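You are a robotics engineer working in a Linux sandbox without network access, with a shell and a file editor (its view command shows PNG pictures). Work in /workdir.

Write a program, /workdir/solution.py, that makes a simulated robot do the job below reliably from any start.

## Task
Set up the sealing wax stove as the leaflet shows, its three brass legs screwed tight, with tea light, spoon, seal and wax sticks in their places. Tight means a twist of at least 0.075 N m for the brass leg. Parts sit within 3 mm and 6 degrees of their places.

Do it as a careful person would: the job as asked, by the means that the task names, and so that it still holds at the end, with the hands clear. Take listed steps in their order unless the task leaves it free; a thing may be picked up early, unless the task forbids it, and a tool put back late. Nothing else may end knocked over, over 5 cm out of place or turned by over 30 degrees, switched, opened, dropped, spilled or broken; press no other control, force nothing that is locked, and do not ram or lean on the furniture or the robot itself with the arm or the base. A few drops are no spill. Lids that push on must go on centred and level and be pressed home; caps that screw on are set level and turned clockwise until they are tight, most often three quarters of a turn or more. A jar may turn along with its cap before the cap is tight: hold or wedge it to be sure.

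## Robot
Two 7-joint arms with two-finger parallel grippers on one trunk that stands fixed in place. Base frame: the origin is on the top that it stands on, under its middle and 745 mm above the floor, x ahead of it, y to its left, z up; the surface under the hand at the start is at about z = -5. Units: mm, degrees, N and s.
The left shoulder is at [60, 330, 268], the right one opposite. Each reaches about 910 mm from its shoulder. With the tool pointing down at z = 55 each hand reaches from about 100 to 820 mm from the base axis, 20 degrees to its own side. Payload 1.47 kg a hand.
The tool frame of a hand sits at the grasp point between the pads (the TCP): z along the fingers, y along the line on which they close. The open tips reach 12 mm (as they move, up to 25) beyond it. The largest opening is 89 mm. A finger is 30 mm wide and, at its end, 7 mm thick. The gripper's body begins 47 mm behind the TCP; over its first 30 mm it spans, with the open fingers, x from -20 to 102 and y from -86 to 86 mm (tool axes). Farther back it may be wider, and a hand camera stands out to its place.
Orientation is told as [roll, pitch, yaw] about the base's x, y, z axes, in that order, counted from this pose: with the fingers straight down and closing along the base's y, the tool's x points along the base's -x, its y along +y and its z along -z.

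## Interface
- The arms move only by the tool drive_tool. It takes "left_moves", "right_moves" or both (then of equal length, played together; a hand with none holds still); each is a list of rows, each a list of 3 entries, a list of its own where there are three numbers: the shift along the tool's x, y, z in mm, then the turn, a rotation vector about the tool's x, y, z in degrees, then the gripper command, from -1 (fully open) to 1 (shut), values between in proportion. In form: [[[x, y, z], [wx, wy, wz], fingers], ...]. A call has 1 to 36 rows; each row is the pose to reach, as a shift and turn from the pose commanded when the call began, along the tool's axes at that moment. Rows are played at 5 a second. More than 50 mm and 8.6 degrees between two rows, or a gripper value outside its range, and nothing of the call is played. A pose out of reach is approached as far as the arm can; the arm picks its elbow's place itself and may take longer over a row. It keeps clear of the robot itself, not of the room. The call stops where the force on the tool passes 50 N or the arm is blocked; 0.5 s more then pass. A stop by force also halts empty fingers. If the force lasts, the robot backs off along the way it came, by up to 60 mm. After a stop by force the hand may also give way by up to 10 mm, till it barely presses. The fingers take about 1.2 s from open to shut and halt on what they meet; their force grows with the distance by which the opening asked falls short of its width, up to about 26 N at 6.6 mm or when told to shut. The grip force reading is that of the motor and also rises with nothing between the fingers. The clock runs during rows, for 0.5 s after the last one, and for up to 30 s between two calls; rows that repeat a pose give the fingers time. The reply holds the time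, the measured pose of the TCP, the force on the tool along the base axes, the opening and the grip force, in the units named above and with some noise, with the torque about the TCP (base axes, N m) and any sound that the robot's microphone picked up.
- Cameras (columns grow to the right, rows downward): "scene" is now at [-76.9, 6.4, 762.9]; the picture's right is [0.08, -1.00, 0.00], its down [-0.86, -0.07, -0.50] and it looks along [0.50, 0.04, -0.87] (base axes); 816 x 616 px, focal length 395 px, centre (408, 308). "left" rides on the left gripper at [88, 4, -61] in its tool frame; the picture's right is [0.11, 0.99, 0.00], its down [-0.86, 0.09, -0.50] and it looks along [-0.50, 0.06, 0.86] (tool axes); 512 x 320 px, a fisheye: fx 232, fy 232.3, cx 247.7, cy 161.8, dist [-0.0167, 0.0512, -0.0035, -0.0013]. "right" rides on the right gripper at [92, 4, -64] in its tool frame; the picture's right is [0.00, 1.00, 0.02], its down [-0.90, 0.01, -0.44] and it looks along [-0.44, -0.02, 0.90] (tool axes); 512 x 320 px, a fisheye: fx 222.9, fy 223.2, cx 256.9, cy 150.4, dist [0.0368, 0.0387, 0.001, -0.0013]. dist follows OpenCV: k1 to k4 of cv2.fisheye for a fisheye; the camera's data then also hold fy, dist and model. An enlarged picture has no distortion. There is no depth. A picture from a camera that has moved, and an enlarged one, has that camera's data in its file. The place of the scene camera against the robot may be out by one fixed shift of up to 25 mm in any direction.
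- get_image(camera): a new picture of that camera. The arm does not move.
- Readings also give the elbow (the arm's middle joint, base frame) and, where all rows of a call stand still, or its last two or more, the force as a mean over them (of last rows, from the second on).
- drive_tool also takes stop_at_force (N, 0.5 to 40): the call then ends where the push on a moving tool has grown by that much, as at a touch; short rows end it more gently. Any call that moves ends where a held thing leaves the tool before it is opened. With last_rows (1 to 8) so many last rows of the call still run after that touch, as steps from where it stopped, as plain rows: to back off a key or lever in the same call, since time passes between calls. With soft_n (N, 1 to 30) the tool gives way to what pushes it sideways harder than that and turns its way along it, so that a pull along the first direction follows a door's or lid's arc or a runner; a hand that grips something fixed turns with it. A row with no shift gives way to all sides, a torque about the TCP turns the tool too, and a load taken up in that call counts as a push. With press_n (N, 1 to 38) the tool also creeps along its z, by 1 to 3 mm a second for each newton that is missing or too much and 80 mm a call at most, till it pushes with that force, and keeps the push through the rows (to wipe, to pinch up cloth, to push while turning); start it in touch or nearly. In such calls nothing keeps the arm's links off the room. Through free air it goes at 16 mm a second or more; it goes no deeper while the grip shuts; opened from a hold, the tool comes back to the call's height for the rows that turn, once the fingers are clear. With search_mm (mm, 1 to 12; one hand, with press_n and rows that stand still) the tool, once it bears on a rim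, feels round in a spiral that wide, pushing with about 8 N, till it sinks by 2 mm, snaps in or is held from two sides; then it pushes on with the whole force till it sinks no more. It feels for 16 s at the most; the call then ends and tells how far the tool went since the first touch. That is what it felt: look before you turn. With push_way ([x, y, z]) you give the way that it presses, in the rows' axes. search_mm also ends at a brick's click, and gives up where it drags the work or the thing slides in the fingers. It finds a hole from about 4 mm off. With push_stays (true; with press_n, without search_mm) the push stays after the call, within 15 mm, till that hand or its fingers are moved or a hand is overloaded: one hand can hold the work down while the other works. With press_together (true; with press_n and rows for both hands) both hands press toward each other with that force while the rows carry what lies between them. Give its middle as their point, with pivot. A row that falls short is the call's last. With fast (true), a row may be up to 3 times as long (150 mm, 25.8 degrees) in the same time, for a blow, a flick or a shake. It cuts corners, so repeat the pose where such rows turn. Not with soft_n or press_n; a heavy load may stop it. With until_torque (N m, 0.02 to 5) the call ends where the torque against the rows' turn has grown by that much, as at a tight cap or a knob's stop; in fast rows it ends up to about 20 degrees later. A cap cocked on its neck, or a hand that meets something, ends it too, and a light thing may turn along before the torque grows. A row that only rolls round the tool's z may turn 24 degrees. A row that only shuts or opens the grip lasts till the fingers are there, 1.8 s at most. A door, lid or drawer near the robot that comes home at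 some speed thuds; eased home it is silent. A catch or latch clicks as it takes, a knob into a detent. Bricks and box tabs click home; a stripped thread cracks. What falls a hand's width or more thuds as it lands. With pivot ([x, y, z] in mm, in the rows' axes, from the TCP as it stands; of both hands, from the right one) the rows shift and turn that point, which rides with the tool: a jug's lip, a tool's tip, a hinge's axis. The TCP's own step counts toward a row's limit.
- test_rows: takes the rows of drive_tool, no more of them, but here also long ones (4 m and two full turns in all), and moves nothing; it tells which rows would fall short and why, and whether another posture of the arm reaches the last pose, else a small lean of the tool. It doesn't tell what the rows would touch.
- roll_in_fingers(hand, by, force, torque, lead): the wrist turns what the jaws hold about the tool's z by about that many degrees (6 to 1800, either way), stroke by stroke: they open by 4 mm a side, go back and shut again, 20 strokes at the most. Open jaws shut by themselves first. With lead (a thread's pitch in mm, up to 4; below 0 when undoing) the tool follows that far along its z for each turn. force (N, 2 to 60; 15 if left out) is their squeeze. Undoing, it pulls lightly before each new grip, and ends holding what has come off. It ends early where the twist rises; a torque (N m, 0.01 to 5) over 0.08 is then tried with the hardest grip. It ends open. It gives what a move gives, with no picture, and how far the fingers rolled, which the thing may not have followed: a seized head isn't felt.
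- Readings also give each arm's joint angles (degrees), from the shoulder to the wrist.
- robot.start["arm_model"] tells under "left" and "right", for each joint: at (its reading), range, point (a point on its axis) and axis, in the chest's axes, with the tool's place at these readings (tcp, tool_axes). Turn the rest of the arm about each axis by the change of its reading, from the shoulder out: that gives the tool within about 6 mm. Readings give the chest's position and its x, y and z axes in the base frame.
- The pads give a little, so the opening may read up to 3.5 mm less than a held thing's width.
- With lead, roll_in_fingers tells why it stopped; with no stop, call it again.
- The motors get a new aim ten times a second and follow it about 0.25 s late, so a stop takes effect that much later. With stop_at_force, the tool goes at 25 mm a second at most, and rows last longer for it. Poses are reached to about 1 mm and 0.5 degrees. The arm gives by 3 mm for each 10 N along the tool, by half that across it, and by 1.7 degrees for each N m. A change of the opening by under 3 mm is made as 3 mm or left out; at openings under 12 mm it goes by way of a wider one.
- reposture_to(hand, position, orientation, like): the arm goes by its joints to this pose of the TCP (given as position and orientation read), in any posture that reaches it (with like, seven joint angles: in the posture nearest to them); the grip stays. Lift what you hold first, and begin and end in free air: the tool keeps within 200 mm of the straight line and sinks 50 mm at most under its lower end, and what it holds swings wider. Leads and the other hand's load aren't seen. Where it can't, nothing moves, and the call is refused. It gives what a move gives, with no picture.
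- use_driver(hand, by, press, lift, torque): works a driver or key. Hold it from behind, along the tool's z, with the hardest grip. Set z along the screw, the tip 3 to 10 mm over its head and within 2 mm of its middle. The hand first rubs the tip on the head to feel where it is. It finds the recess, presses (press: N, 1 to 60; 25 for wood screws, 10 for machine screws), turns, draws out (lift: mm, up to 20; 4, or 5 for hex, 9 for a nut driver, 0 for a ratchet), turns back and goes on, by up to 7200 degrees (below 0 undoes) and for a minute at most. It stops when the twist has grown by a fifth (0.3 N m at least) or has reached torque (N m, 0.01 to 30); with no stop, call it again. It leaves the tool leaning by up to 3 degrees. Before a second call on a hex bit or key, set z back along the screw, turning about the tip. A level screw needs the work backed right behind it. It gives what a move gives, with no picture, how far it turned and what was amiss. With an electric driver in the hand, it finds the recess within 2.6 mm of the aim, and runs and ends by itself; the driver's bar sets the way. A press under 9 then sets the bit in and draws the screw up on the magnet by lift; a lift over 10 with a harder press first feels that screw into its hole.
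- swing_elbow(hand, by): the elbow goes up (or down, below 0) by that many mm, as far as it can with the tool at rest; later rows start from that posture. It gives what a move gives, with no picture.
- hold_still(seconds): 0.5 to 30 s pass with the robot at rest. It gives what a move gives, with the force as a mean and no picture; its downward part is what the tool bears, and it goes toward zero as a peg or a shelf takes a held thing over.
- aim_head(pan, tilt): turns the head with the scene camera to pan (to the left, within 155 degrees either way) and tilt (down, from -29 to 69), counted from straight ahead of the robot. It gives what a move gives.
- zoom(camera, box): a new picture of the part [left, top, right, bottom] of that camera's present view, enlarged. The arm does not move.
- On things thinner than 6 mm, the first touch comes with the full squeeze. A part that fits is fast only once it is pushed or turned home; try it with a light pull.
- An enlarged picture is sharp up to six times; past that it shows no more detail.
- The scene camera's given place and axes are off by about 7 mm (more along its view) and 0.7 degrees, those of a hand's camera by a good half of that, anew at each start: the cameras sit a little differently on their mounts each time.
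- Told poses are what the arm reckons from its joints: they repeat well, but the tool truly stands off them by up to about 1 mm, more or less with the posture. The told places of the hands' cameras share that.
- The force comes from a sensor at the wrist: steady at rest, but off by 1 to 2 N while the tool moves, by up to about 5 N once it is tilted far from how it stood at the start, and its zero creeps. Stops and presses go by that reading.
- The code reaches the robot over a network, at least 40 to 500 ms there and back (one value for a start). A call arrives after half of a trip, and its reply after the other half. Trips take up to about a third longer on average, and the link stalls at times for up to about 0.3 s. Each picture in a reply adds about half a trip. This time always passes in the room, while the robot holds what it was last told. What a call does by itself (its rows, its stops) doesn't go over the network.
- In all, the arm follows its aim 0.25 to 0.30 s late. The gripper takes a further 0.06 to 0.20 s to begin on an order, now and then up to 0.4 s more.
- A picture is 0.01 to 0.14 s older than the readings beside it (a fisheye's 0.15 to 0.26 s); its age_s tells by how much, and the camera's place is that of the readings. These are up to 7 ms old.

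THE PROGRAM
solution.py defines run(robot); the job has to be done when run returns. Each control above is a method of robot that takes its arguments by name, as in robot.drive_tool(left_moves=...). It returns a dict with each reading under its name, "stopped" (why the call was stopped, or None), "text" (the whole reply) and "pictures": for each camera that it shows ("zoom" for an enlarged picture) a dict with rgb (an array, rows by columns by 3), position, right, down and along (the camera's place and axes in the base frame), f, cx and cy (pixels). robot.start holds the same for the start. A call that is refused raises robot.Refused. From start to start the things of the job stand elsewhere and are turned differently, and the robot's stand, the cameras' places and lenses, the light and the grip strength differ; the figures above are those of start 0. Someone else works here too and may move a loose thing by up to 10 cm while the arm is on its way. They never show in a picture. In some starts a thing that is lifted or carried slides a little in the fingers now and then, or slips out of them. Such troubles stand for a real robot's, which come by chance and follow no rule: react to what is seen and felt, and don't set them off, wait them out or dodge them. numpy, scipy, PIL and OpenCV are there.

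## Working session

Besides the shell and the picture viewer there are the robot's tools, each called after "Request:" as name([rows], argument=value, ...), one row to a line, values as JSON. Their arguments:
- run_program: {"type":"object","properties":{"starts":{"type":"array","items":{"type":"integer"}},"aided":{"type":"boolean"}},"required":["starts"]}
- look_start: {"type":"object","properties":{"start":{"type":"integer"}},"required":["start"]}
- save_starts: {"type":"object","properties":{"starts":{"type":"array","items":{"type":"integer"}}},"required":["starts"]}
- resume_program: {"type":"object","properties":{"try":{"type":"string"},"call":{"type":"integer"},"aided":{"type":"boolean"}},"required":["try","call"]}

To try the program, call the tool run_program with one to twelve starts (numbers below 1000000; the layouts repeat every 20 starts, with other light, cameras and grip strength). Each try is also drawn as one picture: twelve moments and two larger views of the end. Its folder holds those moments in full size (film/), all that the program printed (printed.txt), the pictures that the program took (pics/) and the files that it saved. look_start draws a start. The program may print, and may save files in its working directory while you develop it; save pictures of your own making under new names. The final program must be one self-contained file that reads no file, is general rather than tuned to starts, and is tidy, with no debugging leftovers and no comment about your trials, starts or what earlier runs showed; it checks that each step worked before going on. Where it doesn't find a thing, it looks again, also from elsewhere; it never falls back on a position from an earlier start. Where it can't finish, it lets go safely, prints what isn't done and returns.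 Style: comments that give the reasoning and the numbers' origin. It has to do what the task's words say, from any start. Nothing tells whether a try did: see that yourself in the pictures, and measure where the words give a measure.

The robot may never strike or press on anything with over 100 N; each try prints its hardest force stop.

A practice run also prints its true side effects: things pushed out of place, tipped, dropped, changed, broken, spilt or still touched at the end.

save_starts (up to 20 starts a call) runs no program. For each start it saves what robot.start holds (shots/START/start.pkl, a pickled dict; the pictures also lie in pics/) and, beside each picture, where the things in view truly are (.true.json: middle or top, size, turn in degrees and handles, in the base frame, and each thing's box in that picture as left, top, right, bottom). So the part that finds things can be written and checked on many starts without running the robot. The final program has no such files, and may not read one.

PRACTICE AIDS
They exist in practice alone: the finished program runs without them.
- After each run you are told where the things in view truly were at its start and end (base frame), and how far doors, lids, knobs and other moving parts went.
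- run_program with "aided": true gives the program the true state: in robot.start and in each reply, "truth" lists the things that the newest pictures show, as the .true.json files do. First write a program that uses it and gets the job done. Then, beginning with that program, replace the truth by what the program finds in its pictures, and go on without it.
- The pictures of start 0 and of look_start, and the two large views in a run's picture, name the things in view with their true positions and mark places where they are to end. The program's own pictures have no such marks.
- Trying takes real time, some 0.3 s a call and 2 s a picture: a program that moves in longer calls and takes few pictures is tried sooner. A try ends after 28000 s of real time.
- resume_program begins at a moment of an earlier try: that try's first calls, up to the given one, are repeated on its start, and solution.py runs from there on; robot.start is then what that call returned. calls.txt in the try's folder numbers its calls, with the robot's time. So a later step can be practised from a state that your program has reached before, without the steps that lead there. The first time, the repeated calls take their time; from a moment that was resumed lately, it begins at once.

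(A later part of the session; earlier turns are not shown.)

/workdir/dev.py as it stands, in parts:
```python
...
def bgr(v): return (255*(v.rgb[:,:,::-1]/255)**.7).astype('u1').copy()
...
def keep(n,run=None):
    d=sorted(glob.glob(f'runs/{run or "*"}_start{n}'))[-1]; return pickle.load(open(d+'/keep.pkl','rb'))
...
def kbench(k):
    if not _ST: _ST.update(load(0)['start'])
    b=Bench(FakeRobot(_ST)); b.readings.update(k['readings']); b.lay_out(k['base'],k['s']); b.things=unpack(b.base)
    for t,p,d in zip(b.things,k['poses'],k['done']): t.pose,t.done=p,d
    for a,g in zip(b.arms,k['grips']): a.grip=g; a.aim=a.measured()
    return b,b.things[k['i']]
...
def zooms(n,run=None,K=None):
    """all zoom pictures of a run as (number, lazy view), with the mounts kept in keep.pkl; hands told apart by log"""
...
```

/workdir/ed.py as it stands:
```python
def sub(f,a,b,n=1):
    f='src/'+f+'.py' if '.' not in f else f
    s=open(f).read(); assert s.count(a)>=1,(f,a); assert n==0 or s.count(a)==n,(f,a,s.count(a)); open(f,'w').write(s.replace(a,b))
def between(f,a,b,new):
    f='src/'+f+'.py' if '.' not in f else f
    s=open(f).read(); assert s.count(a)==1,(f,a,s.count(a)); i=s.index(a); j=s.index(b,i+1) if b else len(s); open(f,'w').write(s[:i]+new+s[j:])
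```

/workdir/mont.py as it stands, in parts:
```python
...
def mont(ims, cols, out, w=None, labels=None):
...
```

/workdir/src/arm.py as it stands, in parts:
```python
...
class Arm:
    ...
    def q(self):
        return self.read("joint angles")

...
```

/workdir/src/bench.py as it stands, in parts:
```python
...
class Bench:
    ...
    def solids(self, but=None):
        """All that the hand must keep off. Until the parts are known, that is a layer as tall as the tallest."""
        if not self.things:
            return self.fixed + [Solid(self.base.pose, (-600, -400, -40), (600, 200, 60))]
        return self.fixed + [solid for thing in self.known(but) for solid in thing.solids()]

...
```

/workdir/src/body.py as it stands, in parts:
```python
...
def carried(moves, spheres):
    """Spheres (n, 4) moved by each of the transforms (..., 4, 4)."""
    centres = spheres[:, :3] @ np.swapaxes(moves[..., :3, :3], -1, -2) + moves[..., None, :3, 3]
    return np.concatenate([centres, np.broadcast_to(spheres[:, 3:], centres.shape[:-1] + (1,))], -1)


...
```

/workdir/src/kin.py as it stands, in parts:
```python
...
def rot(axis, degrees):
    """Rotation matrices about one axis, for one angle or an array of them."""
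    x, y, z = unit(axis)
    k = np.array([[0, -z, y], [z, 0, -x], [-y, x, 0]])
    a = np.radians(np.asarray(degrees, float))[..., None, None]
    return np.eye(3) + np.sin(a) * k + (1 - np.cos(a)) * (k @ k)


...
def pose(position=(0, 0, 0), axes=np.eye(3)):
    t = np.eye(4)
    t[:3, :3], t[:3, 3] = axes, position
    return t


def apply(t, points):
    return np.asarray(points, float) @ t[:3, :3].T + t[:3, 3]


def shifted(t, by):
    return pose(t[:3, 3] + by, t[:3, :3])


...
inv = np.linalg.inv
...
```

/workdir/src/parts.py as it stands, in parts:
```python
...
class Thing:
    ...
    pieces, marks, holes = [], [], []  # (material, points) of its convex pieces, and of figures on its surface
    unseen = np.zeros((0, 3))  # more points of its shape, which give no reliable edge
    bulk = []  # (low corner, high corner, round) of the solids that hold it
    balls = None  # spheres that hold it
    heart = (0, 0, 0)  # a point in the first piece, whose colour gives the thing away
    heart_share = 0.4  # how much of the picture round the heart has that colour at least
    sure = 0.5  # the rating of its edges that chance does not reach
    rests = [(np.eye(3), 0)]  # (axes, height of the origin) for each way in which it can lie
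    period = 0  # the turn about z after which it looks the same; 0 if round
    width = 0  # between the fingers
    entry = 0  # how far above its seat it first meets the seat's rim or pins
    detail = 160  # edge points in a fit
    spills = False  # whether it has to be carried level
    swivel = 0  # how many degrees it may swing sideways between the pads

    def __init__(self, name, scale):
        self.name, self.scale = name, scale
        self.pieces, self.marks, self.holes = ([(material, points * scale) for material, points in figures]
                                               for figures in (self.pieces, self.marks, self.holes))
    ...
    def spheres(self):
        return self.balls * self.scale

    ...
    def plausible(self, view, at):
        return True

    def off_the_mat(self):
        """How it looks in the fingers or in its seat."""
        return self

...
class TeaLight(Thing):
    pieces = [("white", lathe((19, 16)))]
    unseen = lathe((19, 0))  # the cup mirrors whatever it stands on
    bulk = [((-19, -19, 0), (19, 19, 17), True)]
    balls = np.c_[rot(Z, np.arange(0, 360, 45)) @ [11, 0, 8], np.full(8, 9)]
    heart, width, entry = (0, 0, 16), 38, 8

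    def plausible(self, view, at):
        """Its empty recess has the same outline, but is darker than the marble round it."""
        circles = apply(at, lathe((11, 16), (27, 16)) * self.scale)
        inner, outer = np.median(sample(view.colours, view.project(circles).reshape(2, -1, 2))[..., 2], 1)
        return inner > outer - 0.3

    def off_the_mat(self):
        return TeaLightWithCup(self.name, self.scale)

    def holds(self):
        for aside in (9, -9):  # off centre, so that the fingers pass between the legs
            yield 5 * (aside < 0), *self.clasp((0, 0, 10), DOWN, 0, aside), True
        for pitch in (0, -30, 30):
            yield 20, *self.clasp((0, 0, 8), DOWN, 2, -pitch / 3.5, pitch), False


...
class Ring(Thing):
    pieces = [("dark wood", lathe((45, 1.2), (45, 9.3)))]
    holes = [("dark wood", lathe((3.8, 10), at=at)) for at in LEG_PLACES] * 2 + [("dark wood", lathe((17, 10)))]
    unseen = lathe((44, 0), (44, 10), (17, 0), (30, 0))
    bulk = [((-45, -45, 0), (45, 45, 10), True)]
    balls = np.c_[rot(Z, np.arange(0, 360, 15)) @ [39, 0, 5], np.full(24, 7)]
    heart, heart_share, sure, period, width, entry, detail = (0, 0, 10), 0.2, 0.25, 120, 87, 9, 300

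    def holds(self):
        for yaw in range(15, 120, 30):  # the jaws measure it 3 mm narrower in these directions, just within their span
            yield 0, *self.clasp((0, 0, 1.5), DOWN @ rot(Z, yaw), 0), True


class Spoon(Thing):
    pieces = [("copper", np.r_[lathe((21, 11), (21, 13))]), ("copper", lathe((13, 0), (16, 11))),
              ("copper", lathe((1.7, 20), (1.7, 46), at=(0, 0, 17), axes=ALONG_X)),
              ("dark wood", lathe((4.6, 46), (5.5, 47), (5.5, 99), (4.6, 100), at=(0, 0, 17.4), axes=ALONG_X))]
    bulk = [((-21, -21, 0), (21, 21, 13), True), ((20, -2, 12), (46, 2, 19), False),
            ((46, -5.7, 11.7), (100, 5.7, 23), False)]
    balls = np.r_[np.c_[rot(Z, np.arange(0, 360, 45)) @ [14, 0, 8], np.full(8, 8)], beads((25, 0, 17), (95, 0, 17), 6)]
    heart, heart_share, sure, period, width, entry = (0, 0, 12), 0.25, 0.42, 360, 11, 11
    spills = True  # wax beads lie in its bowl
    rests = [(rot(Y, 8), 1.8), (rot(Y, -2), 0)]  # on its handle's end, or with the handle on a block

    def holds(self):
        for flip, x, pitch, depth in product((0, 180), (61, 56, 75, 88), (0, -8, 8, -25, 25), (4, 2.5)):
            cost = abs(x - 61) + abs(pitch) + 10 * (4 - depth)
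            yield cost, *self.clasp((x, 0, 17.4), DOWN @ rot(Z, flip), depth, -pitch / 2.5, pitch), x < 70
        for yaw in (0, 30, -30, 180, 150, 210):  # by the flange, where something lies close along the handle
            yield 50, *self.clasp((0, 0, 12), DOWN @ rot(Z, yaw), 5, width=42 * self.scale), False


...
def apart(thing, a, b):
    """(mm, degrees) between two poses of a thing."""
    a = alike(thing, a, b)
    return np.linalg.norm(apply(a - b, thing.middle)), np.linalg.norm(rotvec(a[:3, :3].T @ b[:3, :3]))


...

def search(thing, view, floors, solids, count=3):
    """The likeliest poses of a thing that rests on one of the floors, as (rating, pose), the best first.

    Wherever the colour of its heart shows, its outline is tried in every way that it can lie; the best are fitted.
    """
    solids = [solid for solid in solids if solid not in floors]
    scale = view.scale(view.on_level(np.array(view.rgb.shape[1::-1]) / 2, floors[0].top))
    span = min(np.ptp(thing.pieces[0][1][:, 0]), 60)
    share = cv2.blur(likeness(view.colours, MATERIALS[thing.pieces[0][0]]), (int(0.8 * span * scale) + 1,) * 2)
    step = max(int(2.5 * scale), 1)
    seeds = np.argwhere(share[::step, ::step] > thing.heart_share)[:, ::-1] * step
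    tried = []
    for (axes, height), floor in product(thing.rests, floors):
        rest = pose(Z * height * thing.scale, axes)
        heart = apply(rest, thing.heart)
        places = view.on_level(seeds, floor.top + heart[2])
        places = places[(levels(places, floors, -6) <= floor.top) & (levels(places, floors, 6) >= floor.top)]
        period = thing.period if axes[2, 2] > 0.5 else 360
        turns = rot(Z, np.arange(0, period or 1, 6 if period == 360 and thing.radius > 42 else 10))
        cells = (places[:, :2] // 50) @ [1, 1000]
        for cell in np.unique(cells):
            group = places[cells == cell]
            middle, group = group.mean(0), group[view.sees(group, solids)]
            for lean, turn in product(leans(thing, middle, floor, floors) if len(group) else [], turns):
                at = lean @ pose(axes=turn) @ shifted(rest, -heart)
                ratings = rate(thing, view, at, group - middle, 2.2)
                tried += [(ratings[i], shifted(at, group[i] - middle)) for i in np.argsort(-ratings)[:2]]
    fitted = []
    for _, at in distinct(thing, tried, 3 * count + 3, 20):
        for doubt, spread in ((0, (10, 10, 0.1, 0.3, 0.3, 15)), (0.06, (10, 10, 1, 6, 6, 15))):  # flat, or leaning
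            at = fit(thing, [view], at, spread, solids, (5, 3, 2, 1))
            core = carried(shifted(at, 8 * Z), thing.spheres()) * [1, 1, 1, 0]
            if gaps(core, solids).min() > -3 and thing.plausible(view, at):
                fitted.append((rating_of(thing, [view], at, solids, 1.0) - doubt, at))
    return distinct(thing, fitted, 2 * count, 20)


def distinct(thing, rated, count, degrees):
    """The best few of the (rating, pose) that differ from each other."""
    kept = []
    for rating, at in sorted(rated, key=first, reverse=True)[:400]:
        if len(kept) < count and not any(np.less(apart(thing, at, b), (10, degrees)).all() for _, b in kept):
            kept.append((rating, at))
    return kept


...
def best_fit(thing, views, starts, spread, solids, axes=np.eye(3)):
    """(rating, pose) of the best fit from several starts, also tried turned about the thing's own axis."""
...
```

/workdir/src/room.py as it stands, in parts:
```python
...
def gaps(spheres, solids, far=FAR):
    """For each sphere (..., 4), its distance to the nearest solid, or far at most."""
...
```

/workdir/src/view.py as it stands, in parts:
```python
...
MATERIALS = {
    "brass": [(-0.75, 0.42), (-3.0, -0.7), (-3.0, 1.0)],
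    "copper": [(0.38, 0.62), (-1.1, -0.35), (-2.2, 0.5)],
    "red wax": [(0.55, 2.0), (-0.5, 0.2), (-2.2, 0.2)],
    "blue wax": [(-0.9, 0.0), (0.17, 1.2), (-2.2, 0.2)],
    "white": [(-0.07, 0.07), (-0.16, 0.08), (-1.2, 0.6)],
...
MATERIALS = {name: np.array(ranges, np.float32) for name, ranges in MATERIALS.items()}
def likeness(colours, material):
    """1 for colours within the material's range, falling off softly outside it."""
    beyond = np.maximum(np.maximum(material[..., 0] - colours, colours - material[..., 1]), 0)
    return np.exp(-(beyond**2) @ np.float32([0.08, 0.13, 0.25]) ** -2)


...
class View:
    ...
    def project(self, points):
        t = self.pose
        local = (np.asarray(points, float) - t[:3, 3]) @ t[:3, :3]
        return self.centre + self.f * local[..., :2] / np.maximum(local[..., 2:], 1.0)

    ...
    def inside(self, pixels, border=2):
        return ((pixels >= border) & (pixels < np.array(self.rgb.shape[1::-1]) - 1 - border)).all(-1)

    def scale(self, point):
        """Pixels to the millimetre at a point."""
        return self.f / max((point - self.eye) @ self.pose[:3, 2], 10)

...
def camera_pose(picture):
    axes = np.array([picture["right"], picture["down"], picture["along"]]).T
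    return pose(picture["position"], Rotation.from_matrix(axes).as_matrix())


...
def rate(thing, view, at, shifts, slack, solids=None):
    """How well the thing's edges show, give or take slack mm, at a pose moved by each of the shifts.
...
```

```bash
cd /workdir && ls runs/020_start224/ runs/020_start224/film; ls runs/020_start224/pics | wc -l; ls runs/020_start224/pics | grep png | awk -F_ '$1+0>=625 && $1+0<=745' | tr '\n' ' '; cat mont.py; cat dev.py; cat src/view.py
```

```text
runs/020_start224/:
calls.txt
film
film.png
keep.pkl
log.txt
pics
printed.txt
shots.pkl
solution.py

runs/020_start224/film:
00_0s.png
01_53s.png
02_139s.png
03_248s.png
04_400s.png
05_703s.png
06_1001s.png
07_1347s.png
08_1662s.png
09_2049s.png
10_2520s.png
11_3067s.png
842
628_zoom.png 631_zoom.png 637_zoom.png 649_zoom.png 650_zoom.png 657_zoom.png 658_zoom.png 664_zoom.png 667_zoom.png 672_zoom.png 685_zoom.png 686_zoom.png 687_zoom.png 688_zoom.png 689_zoom.png 690_zoom.png 691_zoom.png 692_zoom.png 693_zoom.png 694_zoom.png 695_zoom.png 696_zoom.png 697_zoom.png 698_zoom.png 699_zoom.png 700_zoom.png 704_zoom.png 707_zoom.png 710_zoom.png 713_zoom.png 717_zoom.png 721_zoom.png 728_zoom.png 732_zoom.png 737_zoom.png 740_zoom.png 743_zoom.png import sys, cv2, numpy as np
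def mont(ims, cols, out, w=None, labels=None):
    ims=[cv2.imread(i) if isinstance(i,str) else i for i in ims]
    if w: ims=[cv2.resize(i,(w,int(i.shape[0]*w/i.shape[1])),interpolation=cv2.INTER_AREA if w<i.shape[1] else cv2.INTER_CUBIC) for i in ims]
    H=max(i.shape[0] for i in ims); W=max(i.shape[1] for i in ims)
    rows=(len(ims)+cols-1)//cols
    M=np.zeros((rows*H,cols*W,3),np.uint8)
    for k,i in enumerate(ims):
        if i.ndim==2: i=cv2.cvtColor(i,cv2.COLOR_GRAY2BGR)
        M[k//cols*H:k//cols*H+i.shape[0],k%cols*W:k%cols*W+i.shape[1]]=i
        if labels: cv2.putText(M,str(labels[k]),(k%cols*W+4,k//cols*H+16),0,0.5,(0,255,255),1)
    cv2.imwrite(out,M)
if __name__=='__main__':
    f=sys.argv[4:]
    mont(f,int(sys.argv[2]),sys.argv[1],int(sys.argv[3]) or None,['/'.join(x.split('/')[-3::2]) for x in f])
import os; os.environ["OMP_NUM_THREADS"]=os.environ["OPENBLAS_NUM_THREADS"]="1"
import os
for f in 'kin body room route arm view parts calib bench job'.split():
    if os.path.exists(f'src/{f}.py'): exec(compile(open(f'src/{f}.py').read(),f'src/{f}.py','exec'))
import pickle,glob,re,sys,time
from mont import mont
np.set_printoptions(precision=2,suppress=True,linewidth=190)
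def load(n): return pickle.load(open(glob.glob(f'runs/00[678]_start{100+n}/data.pkl')[0],'rb'))
def truth(d): return {t['name']:t for t in d['start']['truth']}
def dots(im,px,col=(0,0,255),k=1,r=None):
    for p in np.reshape(px,(-1,2)):
        if np.abs(p).max()<5000: cv2.circle(im,(int(round((p[0]+.5)*k-.5)),int(round((p[1]+.5)*k-.5))),(0 if k==1 else 1) if r is None else r,col,-1)
    return im
def bgr(v): return (255*(v.rgb[:,:,::-1]/255)**.7).astype('u1').copy()
CAL=pickle.load(open('calib.pkl','rb'))
def views(n,d=None):
    d=d or load(n); c=CAL[n]; cams={k:Camera(k,d['start']['pictures'][k]) for k in c['M']}
    for k in cams: cams[k].mount=c['M'][k]; cams[k].white=c['W'][k]
    ch={h:Chain(d['start'],h) for h in('left','right')}; V=[]
    for p in d['pics']:
        r=p['readings']
        sp=np.concatenate([np.r_[arm_spheres(ch[h],np.array(r[h+'_joint angles'])),carried(pose(r[h+'_position'],axes_of(r[h+'_orientation'])),hand_spheres(r[h+'_grip_width']))] for h in ch])
        v=View(p['pic'],cams[p['cam']],sp); v.tag=p['tag']; v.cam=p['cam']; v.truth=p['truth']; V.append(v)
    return d,c,V
def kit(s): return {'brass leg':Leg('leg',s),'tea light':TeaLight('tea',s),'wooden stove ring':Ring('ring',s),'melting spoon':Spoon('spoon',s),'seal stamp':Seal('seal',s),'red wax stick':Stick('red',s),'blue wax stick':Stick('blue',s)}
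def fixed(c):
    b=Base('base',c['s']); b.pose=c['F']; o=Board('board',c['s']); o.pose=c['F']
    return b,o,[o.solids()[0],o.solids()[-1],b.solids()[0]],MAST+FEET+walls(c['F']@pose([0,20*c['s'],-22*c['s']]))+b.solids()+o.solids()
def draw(t,v,at,solids=(),w=300):
    p,_,_=outline(t,v,at,110); p=apply(at,p); ok=v.sees(p,solids); px=v.project(p)
    c=(px.min(0)+px.max(0))/2; h=np.ptp(px,axis=0).max()*.65; k=w/2/h
    im=cv2.warpAffine(bgr(v),np.array([[k,0,w/2-k*c[0]],[0,k,w/2-k*c[1]]]),(w,w),flags=cv2.INTER_CUBIC)
    q=(px-c)*k+w/2; dots(im,q[ok],(255,255,0),r=1); dots(im,q[~ok],(255,0,255),r=1); return im
def mid(t): return Z*8*t.scale if isinstance(t,TeaLight) else t.middle
def resid(t,v,at,solids):
    p,n,m=outline(t,v,at,300); w=apply(at,p); px=v.project(w); k=v.f/((w-v.eye)@v.pose[:3,2])
    e,val=v.edges(px,n,m,1.2*k.mean()); ok=(val>.3)&v.sees(w,solids)
    return np.c_[p/t.scale,-((e-px)*n).sum(1)/k][ok]
def note(*a): pass
judge=trace=note
def keep(n,run=None):
    d=sorted(glob.glob(f'runs/{run or "*"}_start{n}'))[-1]; return pickle.load(open(d+'/keep.pkl','rb'))
def kviews(k):
    V=[]
    for w in k['views']:
        c=Camera(w['cam'][0],None); c.mount,c.white=w['cam'][1:]; T=w['told']
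        V.append(View(dict(rgb=cv2.imdecode(w['png'],1),f=w['f'],cx=w['centre'][0]+.5,cy=w['centre'][1]+.5,position=T[:3,3],right=T[:3,0],down=T[:3,1],along=T[:3,2]),c,w['arms'].astype(float)))
    return V
class FakeRobot:
    def __init__(s,start): s.start=start
_ST={}
def kbench(k):
    if not _ST: _ST.update(load(0)['start'])
    b=Bench(FakeRobot(_ST)); b.readings.update(k['readings']); b.lay_out(k['base'],k['s']); b.things=unpack(b.base)
    for t,p,d in zip(b.things,k['poses'],k['done']): t.pose,t.done=p,d
    for a,g in zip(b.arms,k['grips']): a.grip=g; a.aim=a.measured()
    return b,b.things[k['i']]
import json
def zooms(n,run=None,K=None):
    """all zoom pictures of a run as (number, lazy view), with the mounts kept in keep.pkl; hands told apart by log"""
    d=sorted(glob.glob(f'runs/{run or "*"}_start{n}'))[-1]; cams={}
    for k in (K or keep(n,run)):
        for w in k['views']: cams[w['cam'][0]]=w['cam'][1:]
    calls=[int(l.split()[0]) for l in open(d+'/calls.txt') if re.match(r'\d+ .* s zoom',l)]
    hands={int(m[1]):m[2] for l in open(d+'/log.txt') if (m:=re.match(r'\s+(\d+) \w+ ([lr]) ',l))}
    out=[]
    for c,f in zip(calls,sorted(glob.glob(d+'/pics/*_zoom.json'),key=lambda f:int(f.split('/')[-1].split('_')[0]))):
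        j=json.load(open(f)); name='scene' if j['position'][2]>700 else dict(l='left',r='right')[hands[max(k for k in hands if k<c)]]
        def mk(j=j,f=f,name=name):
            cam=Camera(name,None); cam.mount,cam.white=cams[name]; return View(dict(j,rgb=cv2.imread(f[:-4]+'png')[:,:,::-1].copy()),cam)
        out.append((c,name,j,mk))
    return out


# A colour is (log red/green, log blue/green, log lightness), counted from the marble's white. Each material spans a
# range of these, in light and in the hand's shadow; brass also mirrors the green mat.
MATERIALS = {
    "brass": [(-0.75, 0.42), (-3.0, -0.7), (-3.0, 1.0)],
    "copper": [(0.38, 0.62), (-1.1, -0.35), (-2.2, 0.5)],
    "red wax": [(0.55, 2.0), (-0.5, 0.2), (-2.2, 0.2)],
    "blue wax": [(-0.9, 0.0), (0.17, 1.2), (-2.2, 0.2)],
    "white": [(-0.07, 0.07), (-0.16, 0.08), (-1.2, 0.6)],
    "dark wood": [(0.11, 0.36), (-0.36, 0.0), (-2.2, -0.6)],
    "light wood": [(0.17, 0.34), (-0.6, -0.22), (-1.6, 0.0)],
    "mat": [(-0.8, -0.22), (-0.4, 0.05), (-2.5, -0.3)],
    "any": [(-np.inf, np.inf)] * 3,
}
MATERIALS = {name: np.array(ranges, np.float32) for name, ranges in MATERIALS.items()}


def likeness(colours, material):
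    """1 for colours within the material's range, falling off softly outside it."""
    beyond = np.maximum(np.maximum(material[..., 0] - colours, colours - material[..., 1]), 0)
    return np.exp(-(beyond**2) @ np.float32([0.08, 0.13, 0.25]) ** -2)


def edginess(inner, outer, material):
    """From 0 to 1, how much two colours look like the inside and the outside of an edge of that material."""
    step = np.sqrt((inner - outer) ** 2 @ np.float32([1, 1, 0.3]))
    match = (0.2 + 0.8 * likeness(inner, material)) * (1 - 0.55 * likeness(outer, material))
    return step / (step + 0.15) * np.where(np.isinf(material[..., 0, 0]), 0.85, match)


class Camera:
    """What is found out about a camera: how it truly sits against its told pose, and what white looks like to it."""

    def __init__(self, name, picture):
        self.name, self.lens = name, picture
        self.mount = np.eye(4)
        self.white = np.full(3, np.log(170))

    def box(self, told, centre, radius):
        """The box in the plain picture that holds a ball, with the camera at the told pose."""
        middle = apply(inv(told @ self.mount), centre)
        local = middle + radius * rot(middle, np.arange(0, 360, 30)) @ unit(np.cross(middle, Y))
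        flat = local[:, :2] / np.maximum(local[:, 2:], 1.0)
        if self.lens.get("model") == "fisheye":
            tangent = np.linalg.norm(flat, axis=1, keepdims=True)
            angle = np.arctan(tangent)
            flat = flat / tangent * angle * np.polyval(np.r_[self.lens["dist"][::-1], 1], angle**2)
        pixels = flat * self.lens["f"] + [self.lens["cx"], self.lens["cy"]]
        size = np.array(self.lens["rgb"].shape[1::-1])
        span = np.clip(np.ptp(pixels, axis=0), 104, size)  # a smaller box would be enlarged past its sharpness
        low = np.clip((pixels.min(0) + pixels.max(0) - span) / 2, 0, size - span)
        return [int(v) for v in np.r_[low, low + span]]


class View:
    """A picture without distortion, with its camera's told pose and the spheres of the arms that may hide things."""

    def __init__(self, picture, camera, arms=np.zeros((0, 4))):
        self.rgb, self.camera, self.arms = picture["rgb"], camera, arms
        self.f, self.centre = picture["f"], np.array([picture["cx"], picture["cy"]]) - 0.5
        self.told = camera_pose(picture)
        self.plain = cv2.GaussianBlur(self.rgb.astype(np.float32), (0, 0), 0.8) + 6  # the offset quiets dark grain
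        self.balance()

    def balance(self):
        """Logarithms make a colour's ratios the same in light and in shadow."""
        r, g, b = cv2.split(np.log(self.plain) - self.camera.white.astype(np.float32))
        self.colours = cv2.merge([r - g, b - g, np.maximum(np.maximum(r, g), b)])

    @property
    def pose(self):
        return self.told @ self.camera.mount

    @property
    def eye(self):
        return self.pose[:3, 3]

    def project(self, points):
        t = self.pose
        local = (np.asarray(points, float) - t[:3, 3]) @ t[:3, :3]
        return self.centre + self.f * local[..., :2] / np.maximum(local[..., 2:], 1.0)

    def on_level(self, pixels, height):
        flat = (np.asarray(pixels, float) - self.centre) / self.f
        rays = np.concatenate([flat, np.ones_like(flat[..., :1])], -1) @ self.pose[:3, :3].T
        return self.eye + rays * (height - self.eye[2]) / np.minimum(rays[..., 2:], -1e-3)

    def inside(self, pixels, border=2):
        return ((pixels >= border) & (pixels < np.array(self.rgb.shape[1::-1]) - 1 - border)).all(-1)

    def scale(self, point):
        """Pixels to the millimetre at a point."""
        return self.f / max((point - self.eye) @ self.pose[:3, 2], 10)

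    def sees(self, points, solids=()):
        """Which points lie in the picture with no arm and none of the solids in front of them."""
        return self.inside(self.project(points), 4) & in_sight(self.eye, points, self.arms, solids)

    def edges(self, pixels, inward, materials, reach):
        """The best edge within reach of each pixel, along its normal: (pixels, edginess).

        The materials pick the edge. The plain colours then place it, as logarithms would shift a blurred edge
        toward its darker side.
        """
        def across(image, half):
            return sample(image, pixels[:, None] + inward[:, None] * np.linspace(-half, half, 4 * half + 1)[:, None])

        reach = int(np.clip(reach, 2, 90))
        offsets = np.linspace(-reach, reach, 4 * reach + 1)
        colours = across(self.colours, reach + 2)
        values = edginess(colours[:, 8:], colours[:, :-8], materials[:, None])
        best = (values * (1 - 0.4 * (offsets / reach) ** 2)).argmax(1)
        pixels = pixels + inward * offsets[best, None]
        plain = across(self.plain, 4)
        profile = np.einsum("nmc,nc->nm", plain, plain[:, -4:].mean(1) - plain[:, :4].mean(1))
        rise = np.maximum(profile[:, 2:] - profile[:, :-2], 1e-3) ** 3
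        pixels = pixels + inward * (rise @ np.linspace(-3.5, 3.5, 15) / rise.sum(1))[:, None]
        return pixels, values[np.arange(len(best)), best]


def in_sight(eye, points, spheres, solids=()):
    """Which points have neither a sphere nor a solid between them and the eye."""
    rays, centres = points - eye, spheres[:, :3] - eye
    ahead = unit(rays) @ centres.T
    along = np.clip(ahead, 0, np.linalg.norm(rays, axis=1)[:, None])
    covered = (centres**2).sum(1) - 2 * along * ahead + along**2 < spheres[:, 3] ** 2
    covered &= np.linalg.norm(centres, axis=1) > spheres[:, 3] + 20  # not by the camera's own housing
    steps = np.r_[2:30:2, 30:130:5, 130:900:15]
    probes = points[:, None] - unit(rays)[:, None] * steps[steps < np.linalg.norm(rays[0]) * 0.8][:, None]
    return ~covered.any(1) & (gaps(np.concatenate([probes, 0 * probes[..., :1]], -1), solids, 1.0) > 0).all(1)


def sample(image, pixels):
    """The image's values at pixels (n, m, 2), between the pixel centres too."""
    return cv2.remap(image, pixels.astype(np.float32), None, cv2.INTER_LINEAR, borderMode=cv2.BORDER_REPLICATE)


def camera_pose(picture):
    axes = np.array([picture["right"], picture["down"], picture["along"]]).T
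    return pose(picture["position"], Rotation.from_matrix(axes).as_matrix())


def outline(thing, view, at, count):
    """The edges that the view would show of a thing at a pose: (its own points, inward normals, materials).

    They are the border of its convex pieces taken together, and the whole border of each mark and hole.
    """
    figures, from_above = [], unit(view.eye - apply(at, thing.middle)) @ at[:3, 2] > 0.3
    for material, points in thing.pieces + thing.marks * int(from_above) + thing.holes:
        pixels = view.project(apply(at, points))
        k = cv2.convexHull(pixels.astype(np.float32), returnPoints=False)[:, 0]
        k = np.r_[k, k[0]]
        sides = np.diff(pixels[k], axis=0) + 1e-9
        way = np.r_[0, np.cumsum(np.linalg.norm(sides, axis=1))]
        figures.append((material, points[k], pixels[k[:-1]], unit(sides) @ [[0, 1], [-1, 0]], way))
    spacing = sum(figure[4][-1] for figure in figures) / count
    found = []
    for i, (material, points, _, inward, way) in enumerate(figures):
        stops = np.arange(spacing / 2, way[-1], spacing)
        points = np.stack([np.interp(stops, way, column) for column in points.T], 1)
        pixels, keep = view.project(apply(at, points)), np.ones(len(stops), bool)
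        for j, (_, _, corners, normals, _) in enumerate(figures[:len(thing.pieces)]):
            if j != i < len(thing.pieces):
                keep &= (pixels @ normals.T - (corners * normals).sum(1)).min(1) < -1
        sign = 1 if i < len(figures) - len(thing.holes) else -1
        found.append((points[keep], sign * inward[np.searchsorted(way, stops[keep]) - 1],
                      np.tile(MATERIALS[material], (keep.sum(), 1, 1))))
    return [np.concatenate(column) for column in zip(*found)]


def rate(thing, view, at, shifts, slack, solids=None):
    """How well the thing's edges show, give or take slack mm, at a pose moved by each of the shifts.

    Given solids, edges that they or the arms hide count only a little against it.
    """
    points, inward, materials = outline(thing, view, at, 70 if np.size(shifts) > 3 else thing.detail)
    points = apply(at, points)
    seen = np.ones(len(points), bool) if solids is None else view.sees(points, solids)
    pixels = view.project(points + np.reshape(shifts, (-1, 1, 3)))
    step = inward * max(slack * view.scale(points[0]), 2.0)
    values = edginess(sample(view.colours, pixels + step), sample(view.colours, pixels - step), materials)
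    return (values * view.inside(pixels)) @ seen / (0.8 * seen.sum() + 0.2 * len(seen))


def align(arrange, spread, reaches, solids=()):
    """Find the numbers x, about spread from zero, for which the edges of things best meet those in the pictures.

    arrange(x) gives a list of (thing, view, pose). Each round looks for edges within the next reach (mm) and takes
    a few Gauss-Newton steps in which stray edges count ever less.
    """
    x, spread = np.zeros(len(spread)), np.array(spread, float)
    for reach in reaches:
        sightings = []
        for thing, view, at in arrange(x):
            points, inward, materials = outline(thing, view, at, thing.detail)
            world = apply(at, points)
            scale = view.scale(world.mean(0))
            pixels, values = view.edges(view.project(world), inward, materials, reach * scale)
            weights = np.sqrt(np.clip(2 * values - 0.16, 0, 1) * view.sees(world, solids))
            sightings.append((points, pixels, inward / max(0.6, reach * scale / 5), weights))
        trust = np.concatenate([sighting[3] for sighting in sightings])

        def misfits(numbers):
            return np.concatenate([((view.project(apply(at, points)) - pixels) * inward).sum(1) for
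                                   (_, view, at), (points, pixels, inward, _) in zip(arrange(numbers), sightings)])

        slope = np.array([misfits(x + nudge) - misfits(x - nudge) for nudge in np.eye(len(x)) * 0.005]).T * 100
        for _ in range(4):
            now = misfits(x)
            weights = 0.4 * trust / np.sqrt(1 + now**2)  # neighbouring edge points err together, hence the 0.4
            x = x - np.linalg.lstsq(np.r_[slope * weights[:, None], np.diag(1 / spread)],
                                    np.r_[now * weights, x / spread], rcond=None)[0]
    arrange(x)
    return x


def fit(thing, views, at, spread, solids=(), reaches=(4, 2.5, 1.5, 1), axes=np.eye(3)):
    """The thing's pose near at; spread tells how far it may shift along and turn about the axes.

    An arm stands a little off its told pose, differently in each posture, so each of several views may stray.
    """
    def moved(x):
        middle = apply(at, thing.middle)
        return pose(middle + axes @ x[:3], from_rotvec(axes @ x[3:6])) @ shifted(at, -middle)

    def arrange(x):
        return [(thing, view, shifted(moved(x), view.told[:3, :2] @ stray))
                for view, stray in zip(views, x[6:].reshape(-1, 2))]

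    strays = [0.4 if len(views) > 1 else 0.001] * 2 * len(views)
    return moved(align(arrange, list(spread) + strays, reaches, solids))
```

```bash
cd /workdir && cat > x11.py <<'E'
from dev import *
K=keep(224); k=K[-1]; b,t=kbench(k); c=b.things[5].seat[:3,3]+[0,-30,10]
ims=[];lab=[]
for n,name,j,mk in zooms(224,K=K):
    if n<628: continue
    T=camera_pose(j); l=apply(inv(T),c); p=l[:2]/l[2]*j['f']
    if np.abs(p).max()<130 and (name!='scene' or not ims) and len(ims)<8 and all(np.linalg.norm(T[:3,3]-e)>60 for e in [x[1] for x in lab]):
        v=mk(); q=v.project(c); r=85*v.scale(c); kk=200/r
        ims.append(cv2.warpAffine(bgr(v),np.array([[kk,0,200-kk*q[0]],[0,kk,200-kk*q[1]]]),(400,400),flags=cv2.INTER_CUBIC)); lab.append((n,T[:3,3]))
mont(ims,4,'pics/m.png',labels=[l[0] for l in lab])
E
python x11.py
```

```text
(no output)
```

View /workdir/pics/m.png

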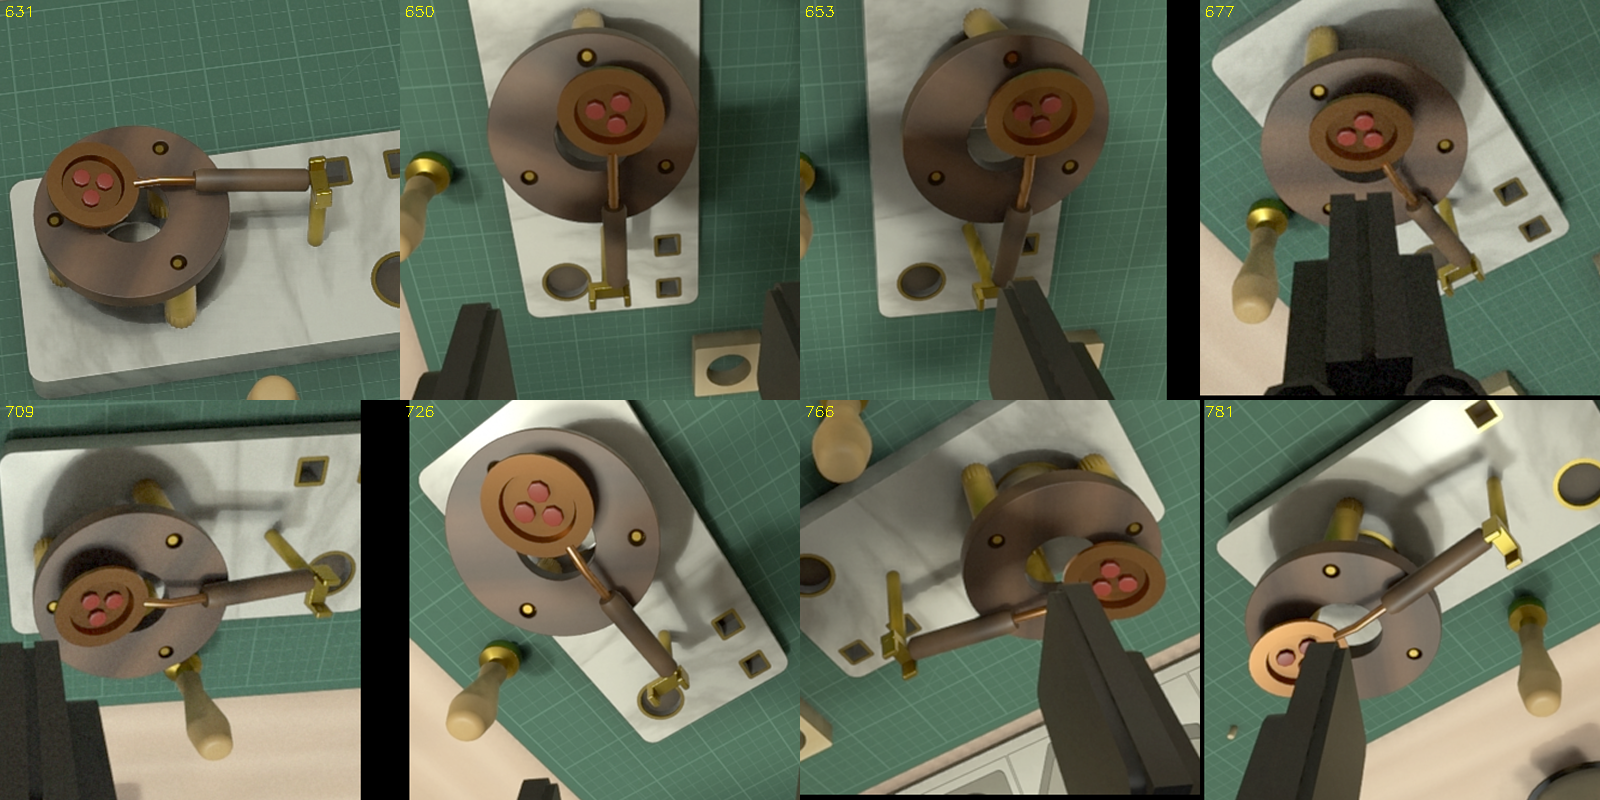

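```bash
cd /workdir && cat > e.py <<'E'
from ed import *
sub('parts','''def search(thing, view, floors, solids, count=3):
''','''def heart_map(thing, view, scale):
    """For each pixel, how much of the picture round it has the colour of the thing's heart."""
    span = min(np.ptp(thing.pieces[0][1][:, 0]), 60)
    return cv2.blur(likeness(view.colours, MATERIALS[thing.pieces[0][0]]), (int(0.8 * span * scale) + 1,) * 2)


def in_cells(places):
    """The places in groups small enough for a thing's outline to look the same all over each."""
    cells = (places // 50) @ [1, 100, 10000]
    return [places[cells == cell] for cell in np.unique(cells)]


def has_room(thing, at, solids):
    return gaps(carried(shifted(at, 8 * Z), thing.spheres()) * [1, 1, 1, 0], solids).min() > -3


def search(thing, view, floors, solids, count=3):
''')
sub('parts','''    span = min(np.ptp(thing.pieces[0][1][:, 0]), 60)
    share = cv2.blur(likeness(view.colours, MATERIALS[thing.pieces[0][0]]), (int(0.8 * span * scale) + 1,) * 2)
    step = max(int(2.5 * scale), 1)
    seeds = np.argwhere(share[::step, ::step] > thing.heart_share)[:, ::-1] * step
''','''    step = max(int(2.5 * scale), 1)
    seeds = np.argwhere(heart_map(thing, view, scale)[::step, ::step] > thing.heart_share)[:, ::-1] * step
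''')
sub('parts','''        cells = (places[:, :2] // 50) @ [1, 1000]
        for cell in np.unique(cells):
            group = places[cells == cell]
''','''        for group in in_cells(places):
''')
sub('parts','''            core = carried(shifted(at, 8 * Z), thing.spheres()) * [1, 1, 1, 0]
            if gaps(core, solids).min() > -3 and thing.plausible(view, at):
''','''            if has_room(thing, at, solids) and thing.plausible(view, at):
''')
sub('parts','''def distinct(thing, rated, count, degrees):
''','''def attitudes(thing):
    """Axes for every slant and turn at which a thing may come to rest on others, some 10 degrees apart."""
    step = 14 if thing.period > 90 else 10
    for slant in range(0, thing.most_slant + 1, step):
        for bearing in np.linspace(0, 360, int(360 / step * np.sin(np.radians(slant))) + 1, endpoint=False):
            yield from rot(Z, bearing) @ rot(Y, slant) @ rot(Z, thing.spins)


def search_perched(thing, views, places, solids):
    """Like search, for a thing that has fallen onto others, with its heart at one of the places.

    Several views are needed here, as no floor tells its height.
    """
    shares = []
    for view in views:
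        pixels = view.project(places)
        column, row = (pixels * view.inside(pixels)[:, None]).astype(int).T
        shares.append(heart_map(thing, view, view.scale(places.mean(0)))[row, column] * (row > 0))
    places = places[(np.median(shares, 0) > thing.heart_share) & (np.mean(shares, 0) > thing.heart_share)]
    thing, tried = thing.off_the_mat(), []
    for group in in_cells(places):
        middle, group = group.mean(0), group[gaps(np.c_[group, np.zeros(len(group))], solids) > 2]
        for axes in attitudes(thing) if len(group) else []:
            at = pose(middle - axes @ thing.heart, axes)
            ratings = sum(rate(thing, view, at, group - middle, 2.5) for view in views)
            tried.append((ratings.max(), shifted(at, group[ratings.argmax()] - middle)))
    tried = [(rating, at) for rating, at in sorted(tried, key=first)[-1000:] if has_room(thing, at, solids)]
    fitted = [best_fit(thing, views, [at], (6, 6, 6, 10, 10, 15), solids) for _, at in distinct(thing, tried, 10, 20)]
    return distinct(thing, [(rating, at) for rating, at in fitted if has_room(thing, at, solids)], 3, 20)


def distinct(thing, rated, count, degrees):
''')
sub('parts','''    period = 0  # the turn about z after which it looks the same; 0 if round
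''','''    period = 0  # the turn about z after which it looks the same; 0 if round
    most_slant, spins = 160, [0]  # how far its z may lean when it lies on others, and turns about z worth trying then
''')
sub('parts','''    heart, width, entry = (0, 0, 16), 38, 8
''','''    heart, width, entry, most_slant = (0, 0, 16), 38, 8, 70
''')
sub('parts','''0.2, 0.25, 120, 87, 9, 300
''','''0.2, 0.25, 120, 87, 9, 300
    most_slant = 70
''')
sub('parts','''    spills = True  # wax beads lie in its bowl
''','''    most_slant, spins = 42, range(0, 360, 8)
    spills = True  # wax beads lie in its bowl
''')
E
python e.py; cat > x12.py <<'E'
from dev import *
K=keep(224); k=K[-1]; b,t=kbench(k); t=b.things[5]; t.pose=None
Zs={n:mk for n,name,j,mk in zooms(224,K=K)}
for ns in ((650,709,726),(653,766,781),(631,677,709)):
    V=[Zs[n]() for n in ns]; t0=time.time()
    places=np.r_[307.9,-20,b.floors[0].top]+np.mgrid[-110:111:3,-110:111:3,4:110:3].reshape(3,-1).T
    for r,at in search_perched(t,V,places,b.solids()): print(ns,'%.2f'%r,apply(at,t.middle),at[:3,2],'%.0fs'%(time.time()-t0))
E
python x12.py
```

```text
Still running in the background as job /tmp/bash_jobs.1000/33d5d6b0a0d2 (pid 8862).
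```

```bash
cd /workdir && kill -- -$(cat /tmp/bash_jobs.1000/33d5d6b0a0d2/pid); cat /tmp/bash_jobs.1000/33d5d6b0a0d2/stdout; cat > x12b.py <<'E'
from dev import *
K=keep(224); k=K[-1]; b,t=kbench(k); t=b.things[5]; t.pose=None
Zs={n:mk for n,name,j,mk in zooms(224,K=K)}
V=[Zs[n]() for n in (650,709,726)]
for t in b.things[2:]:
    places=np.r_[307.9,-20,b.floors[0].top]+np.mgrid[-110:111:3,-110:111:3,4:110:3].reshape(3,-1).T
    shares=[]
    for view in V:
        pixels = view.project(places)
        column, row = (pixels * view.inside(pixels)[:, None]).astype(int).T
        shares.append(heart_map(t, view, view.scale(places.mean(0)))[row, column] * (row > 0))
    P=places[(np.median(shares, 0) > t.heart_share) & (np.mean(shares, 0) > t.heart_share)]
    t0=time.time()
    for _ in range(20): rate(t,V[0],pose(places.mean(0)),np.zeros((2,3)),2.5)
    t1=time.time()
    for _ in range(20): rate(t,V[0],pose(places.mean(0)),np.zeros((500,3)),2.5)
    print(t.name,len(P),len(in_cells(P)),len(list(attitudes(t))),'ms %.1f %.1f'%((t1-t0)*50,(time.time()-t1)*50),np.mean(shares,0).max().round(2),places[np.mean(shares,0).argmax()])
E
timeout 200 python x12b.py
```

```text
(650, 709, 726) 0.62 [310.   -32.55  84.36] [-0.09 -0.22  0.97] 250s
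(650, 709, 726) 0.48 [312.65 -32.02  84.9 ] [-0.58 -0.18  0.79] 250s
(650, 709, 726) 0.36 [281.63 -18.64  85.07] [-0.1  -0.19  0.98] 250s
(653, 766, 781) 0.49 [310.05 -32.18  84.91] [-0.09 -0.22  0.97] 142s
(653, 766, 781) 0.41 [307.12 -32.1   85.85] [ 0.42 -0.21  0.88] 142s
(653, 766, 781) 0.32 [317.45 -29.84  78.17] [-0.13 -0.39  0.91] 142s
(631, 677, 709) 0.64 [310.63 -32.94  84.37] [-0.08 -0.22  0.97] 194s
(631, 677, 709) 0.47 [307.83 -33.95  84.41] [ 0.46 -0.19  0.87] 194s
(631, 677, 709) 0.37 [282.27 -18.8   84.47] [-0.12 -0.23  0.97] 194s
brass leg 684 10 415 ms 1.7 7.4 0.76 [215.9 -58.   16.7]
tea light 36158 47 157 ms 1.0 6.9 0.96 [338.9  26.   28.7]
stove ring 53363 38 86 ms 2.5 7.9 0.72 [278.9 -49.   13.7]
spoon 7890 12 1755 ms 1.8 5.8 0.7 [314.9   5.   97.7]
seal 4244 22 415 ms 1.6 6.0 0.49 [209.9 -61.   13.7]
red wax stick 513 9 415 ms 1.0 8.2 0.89 [314.9   8.   97.7]
blue wax stick 0 0 415 ms 0.9 8.4 0.35 [305.9  35.   43.7]bash: kill: (-8862) - No such process
```

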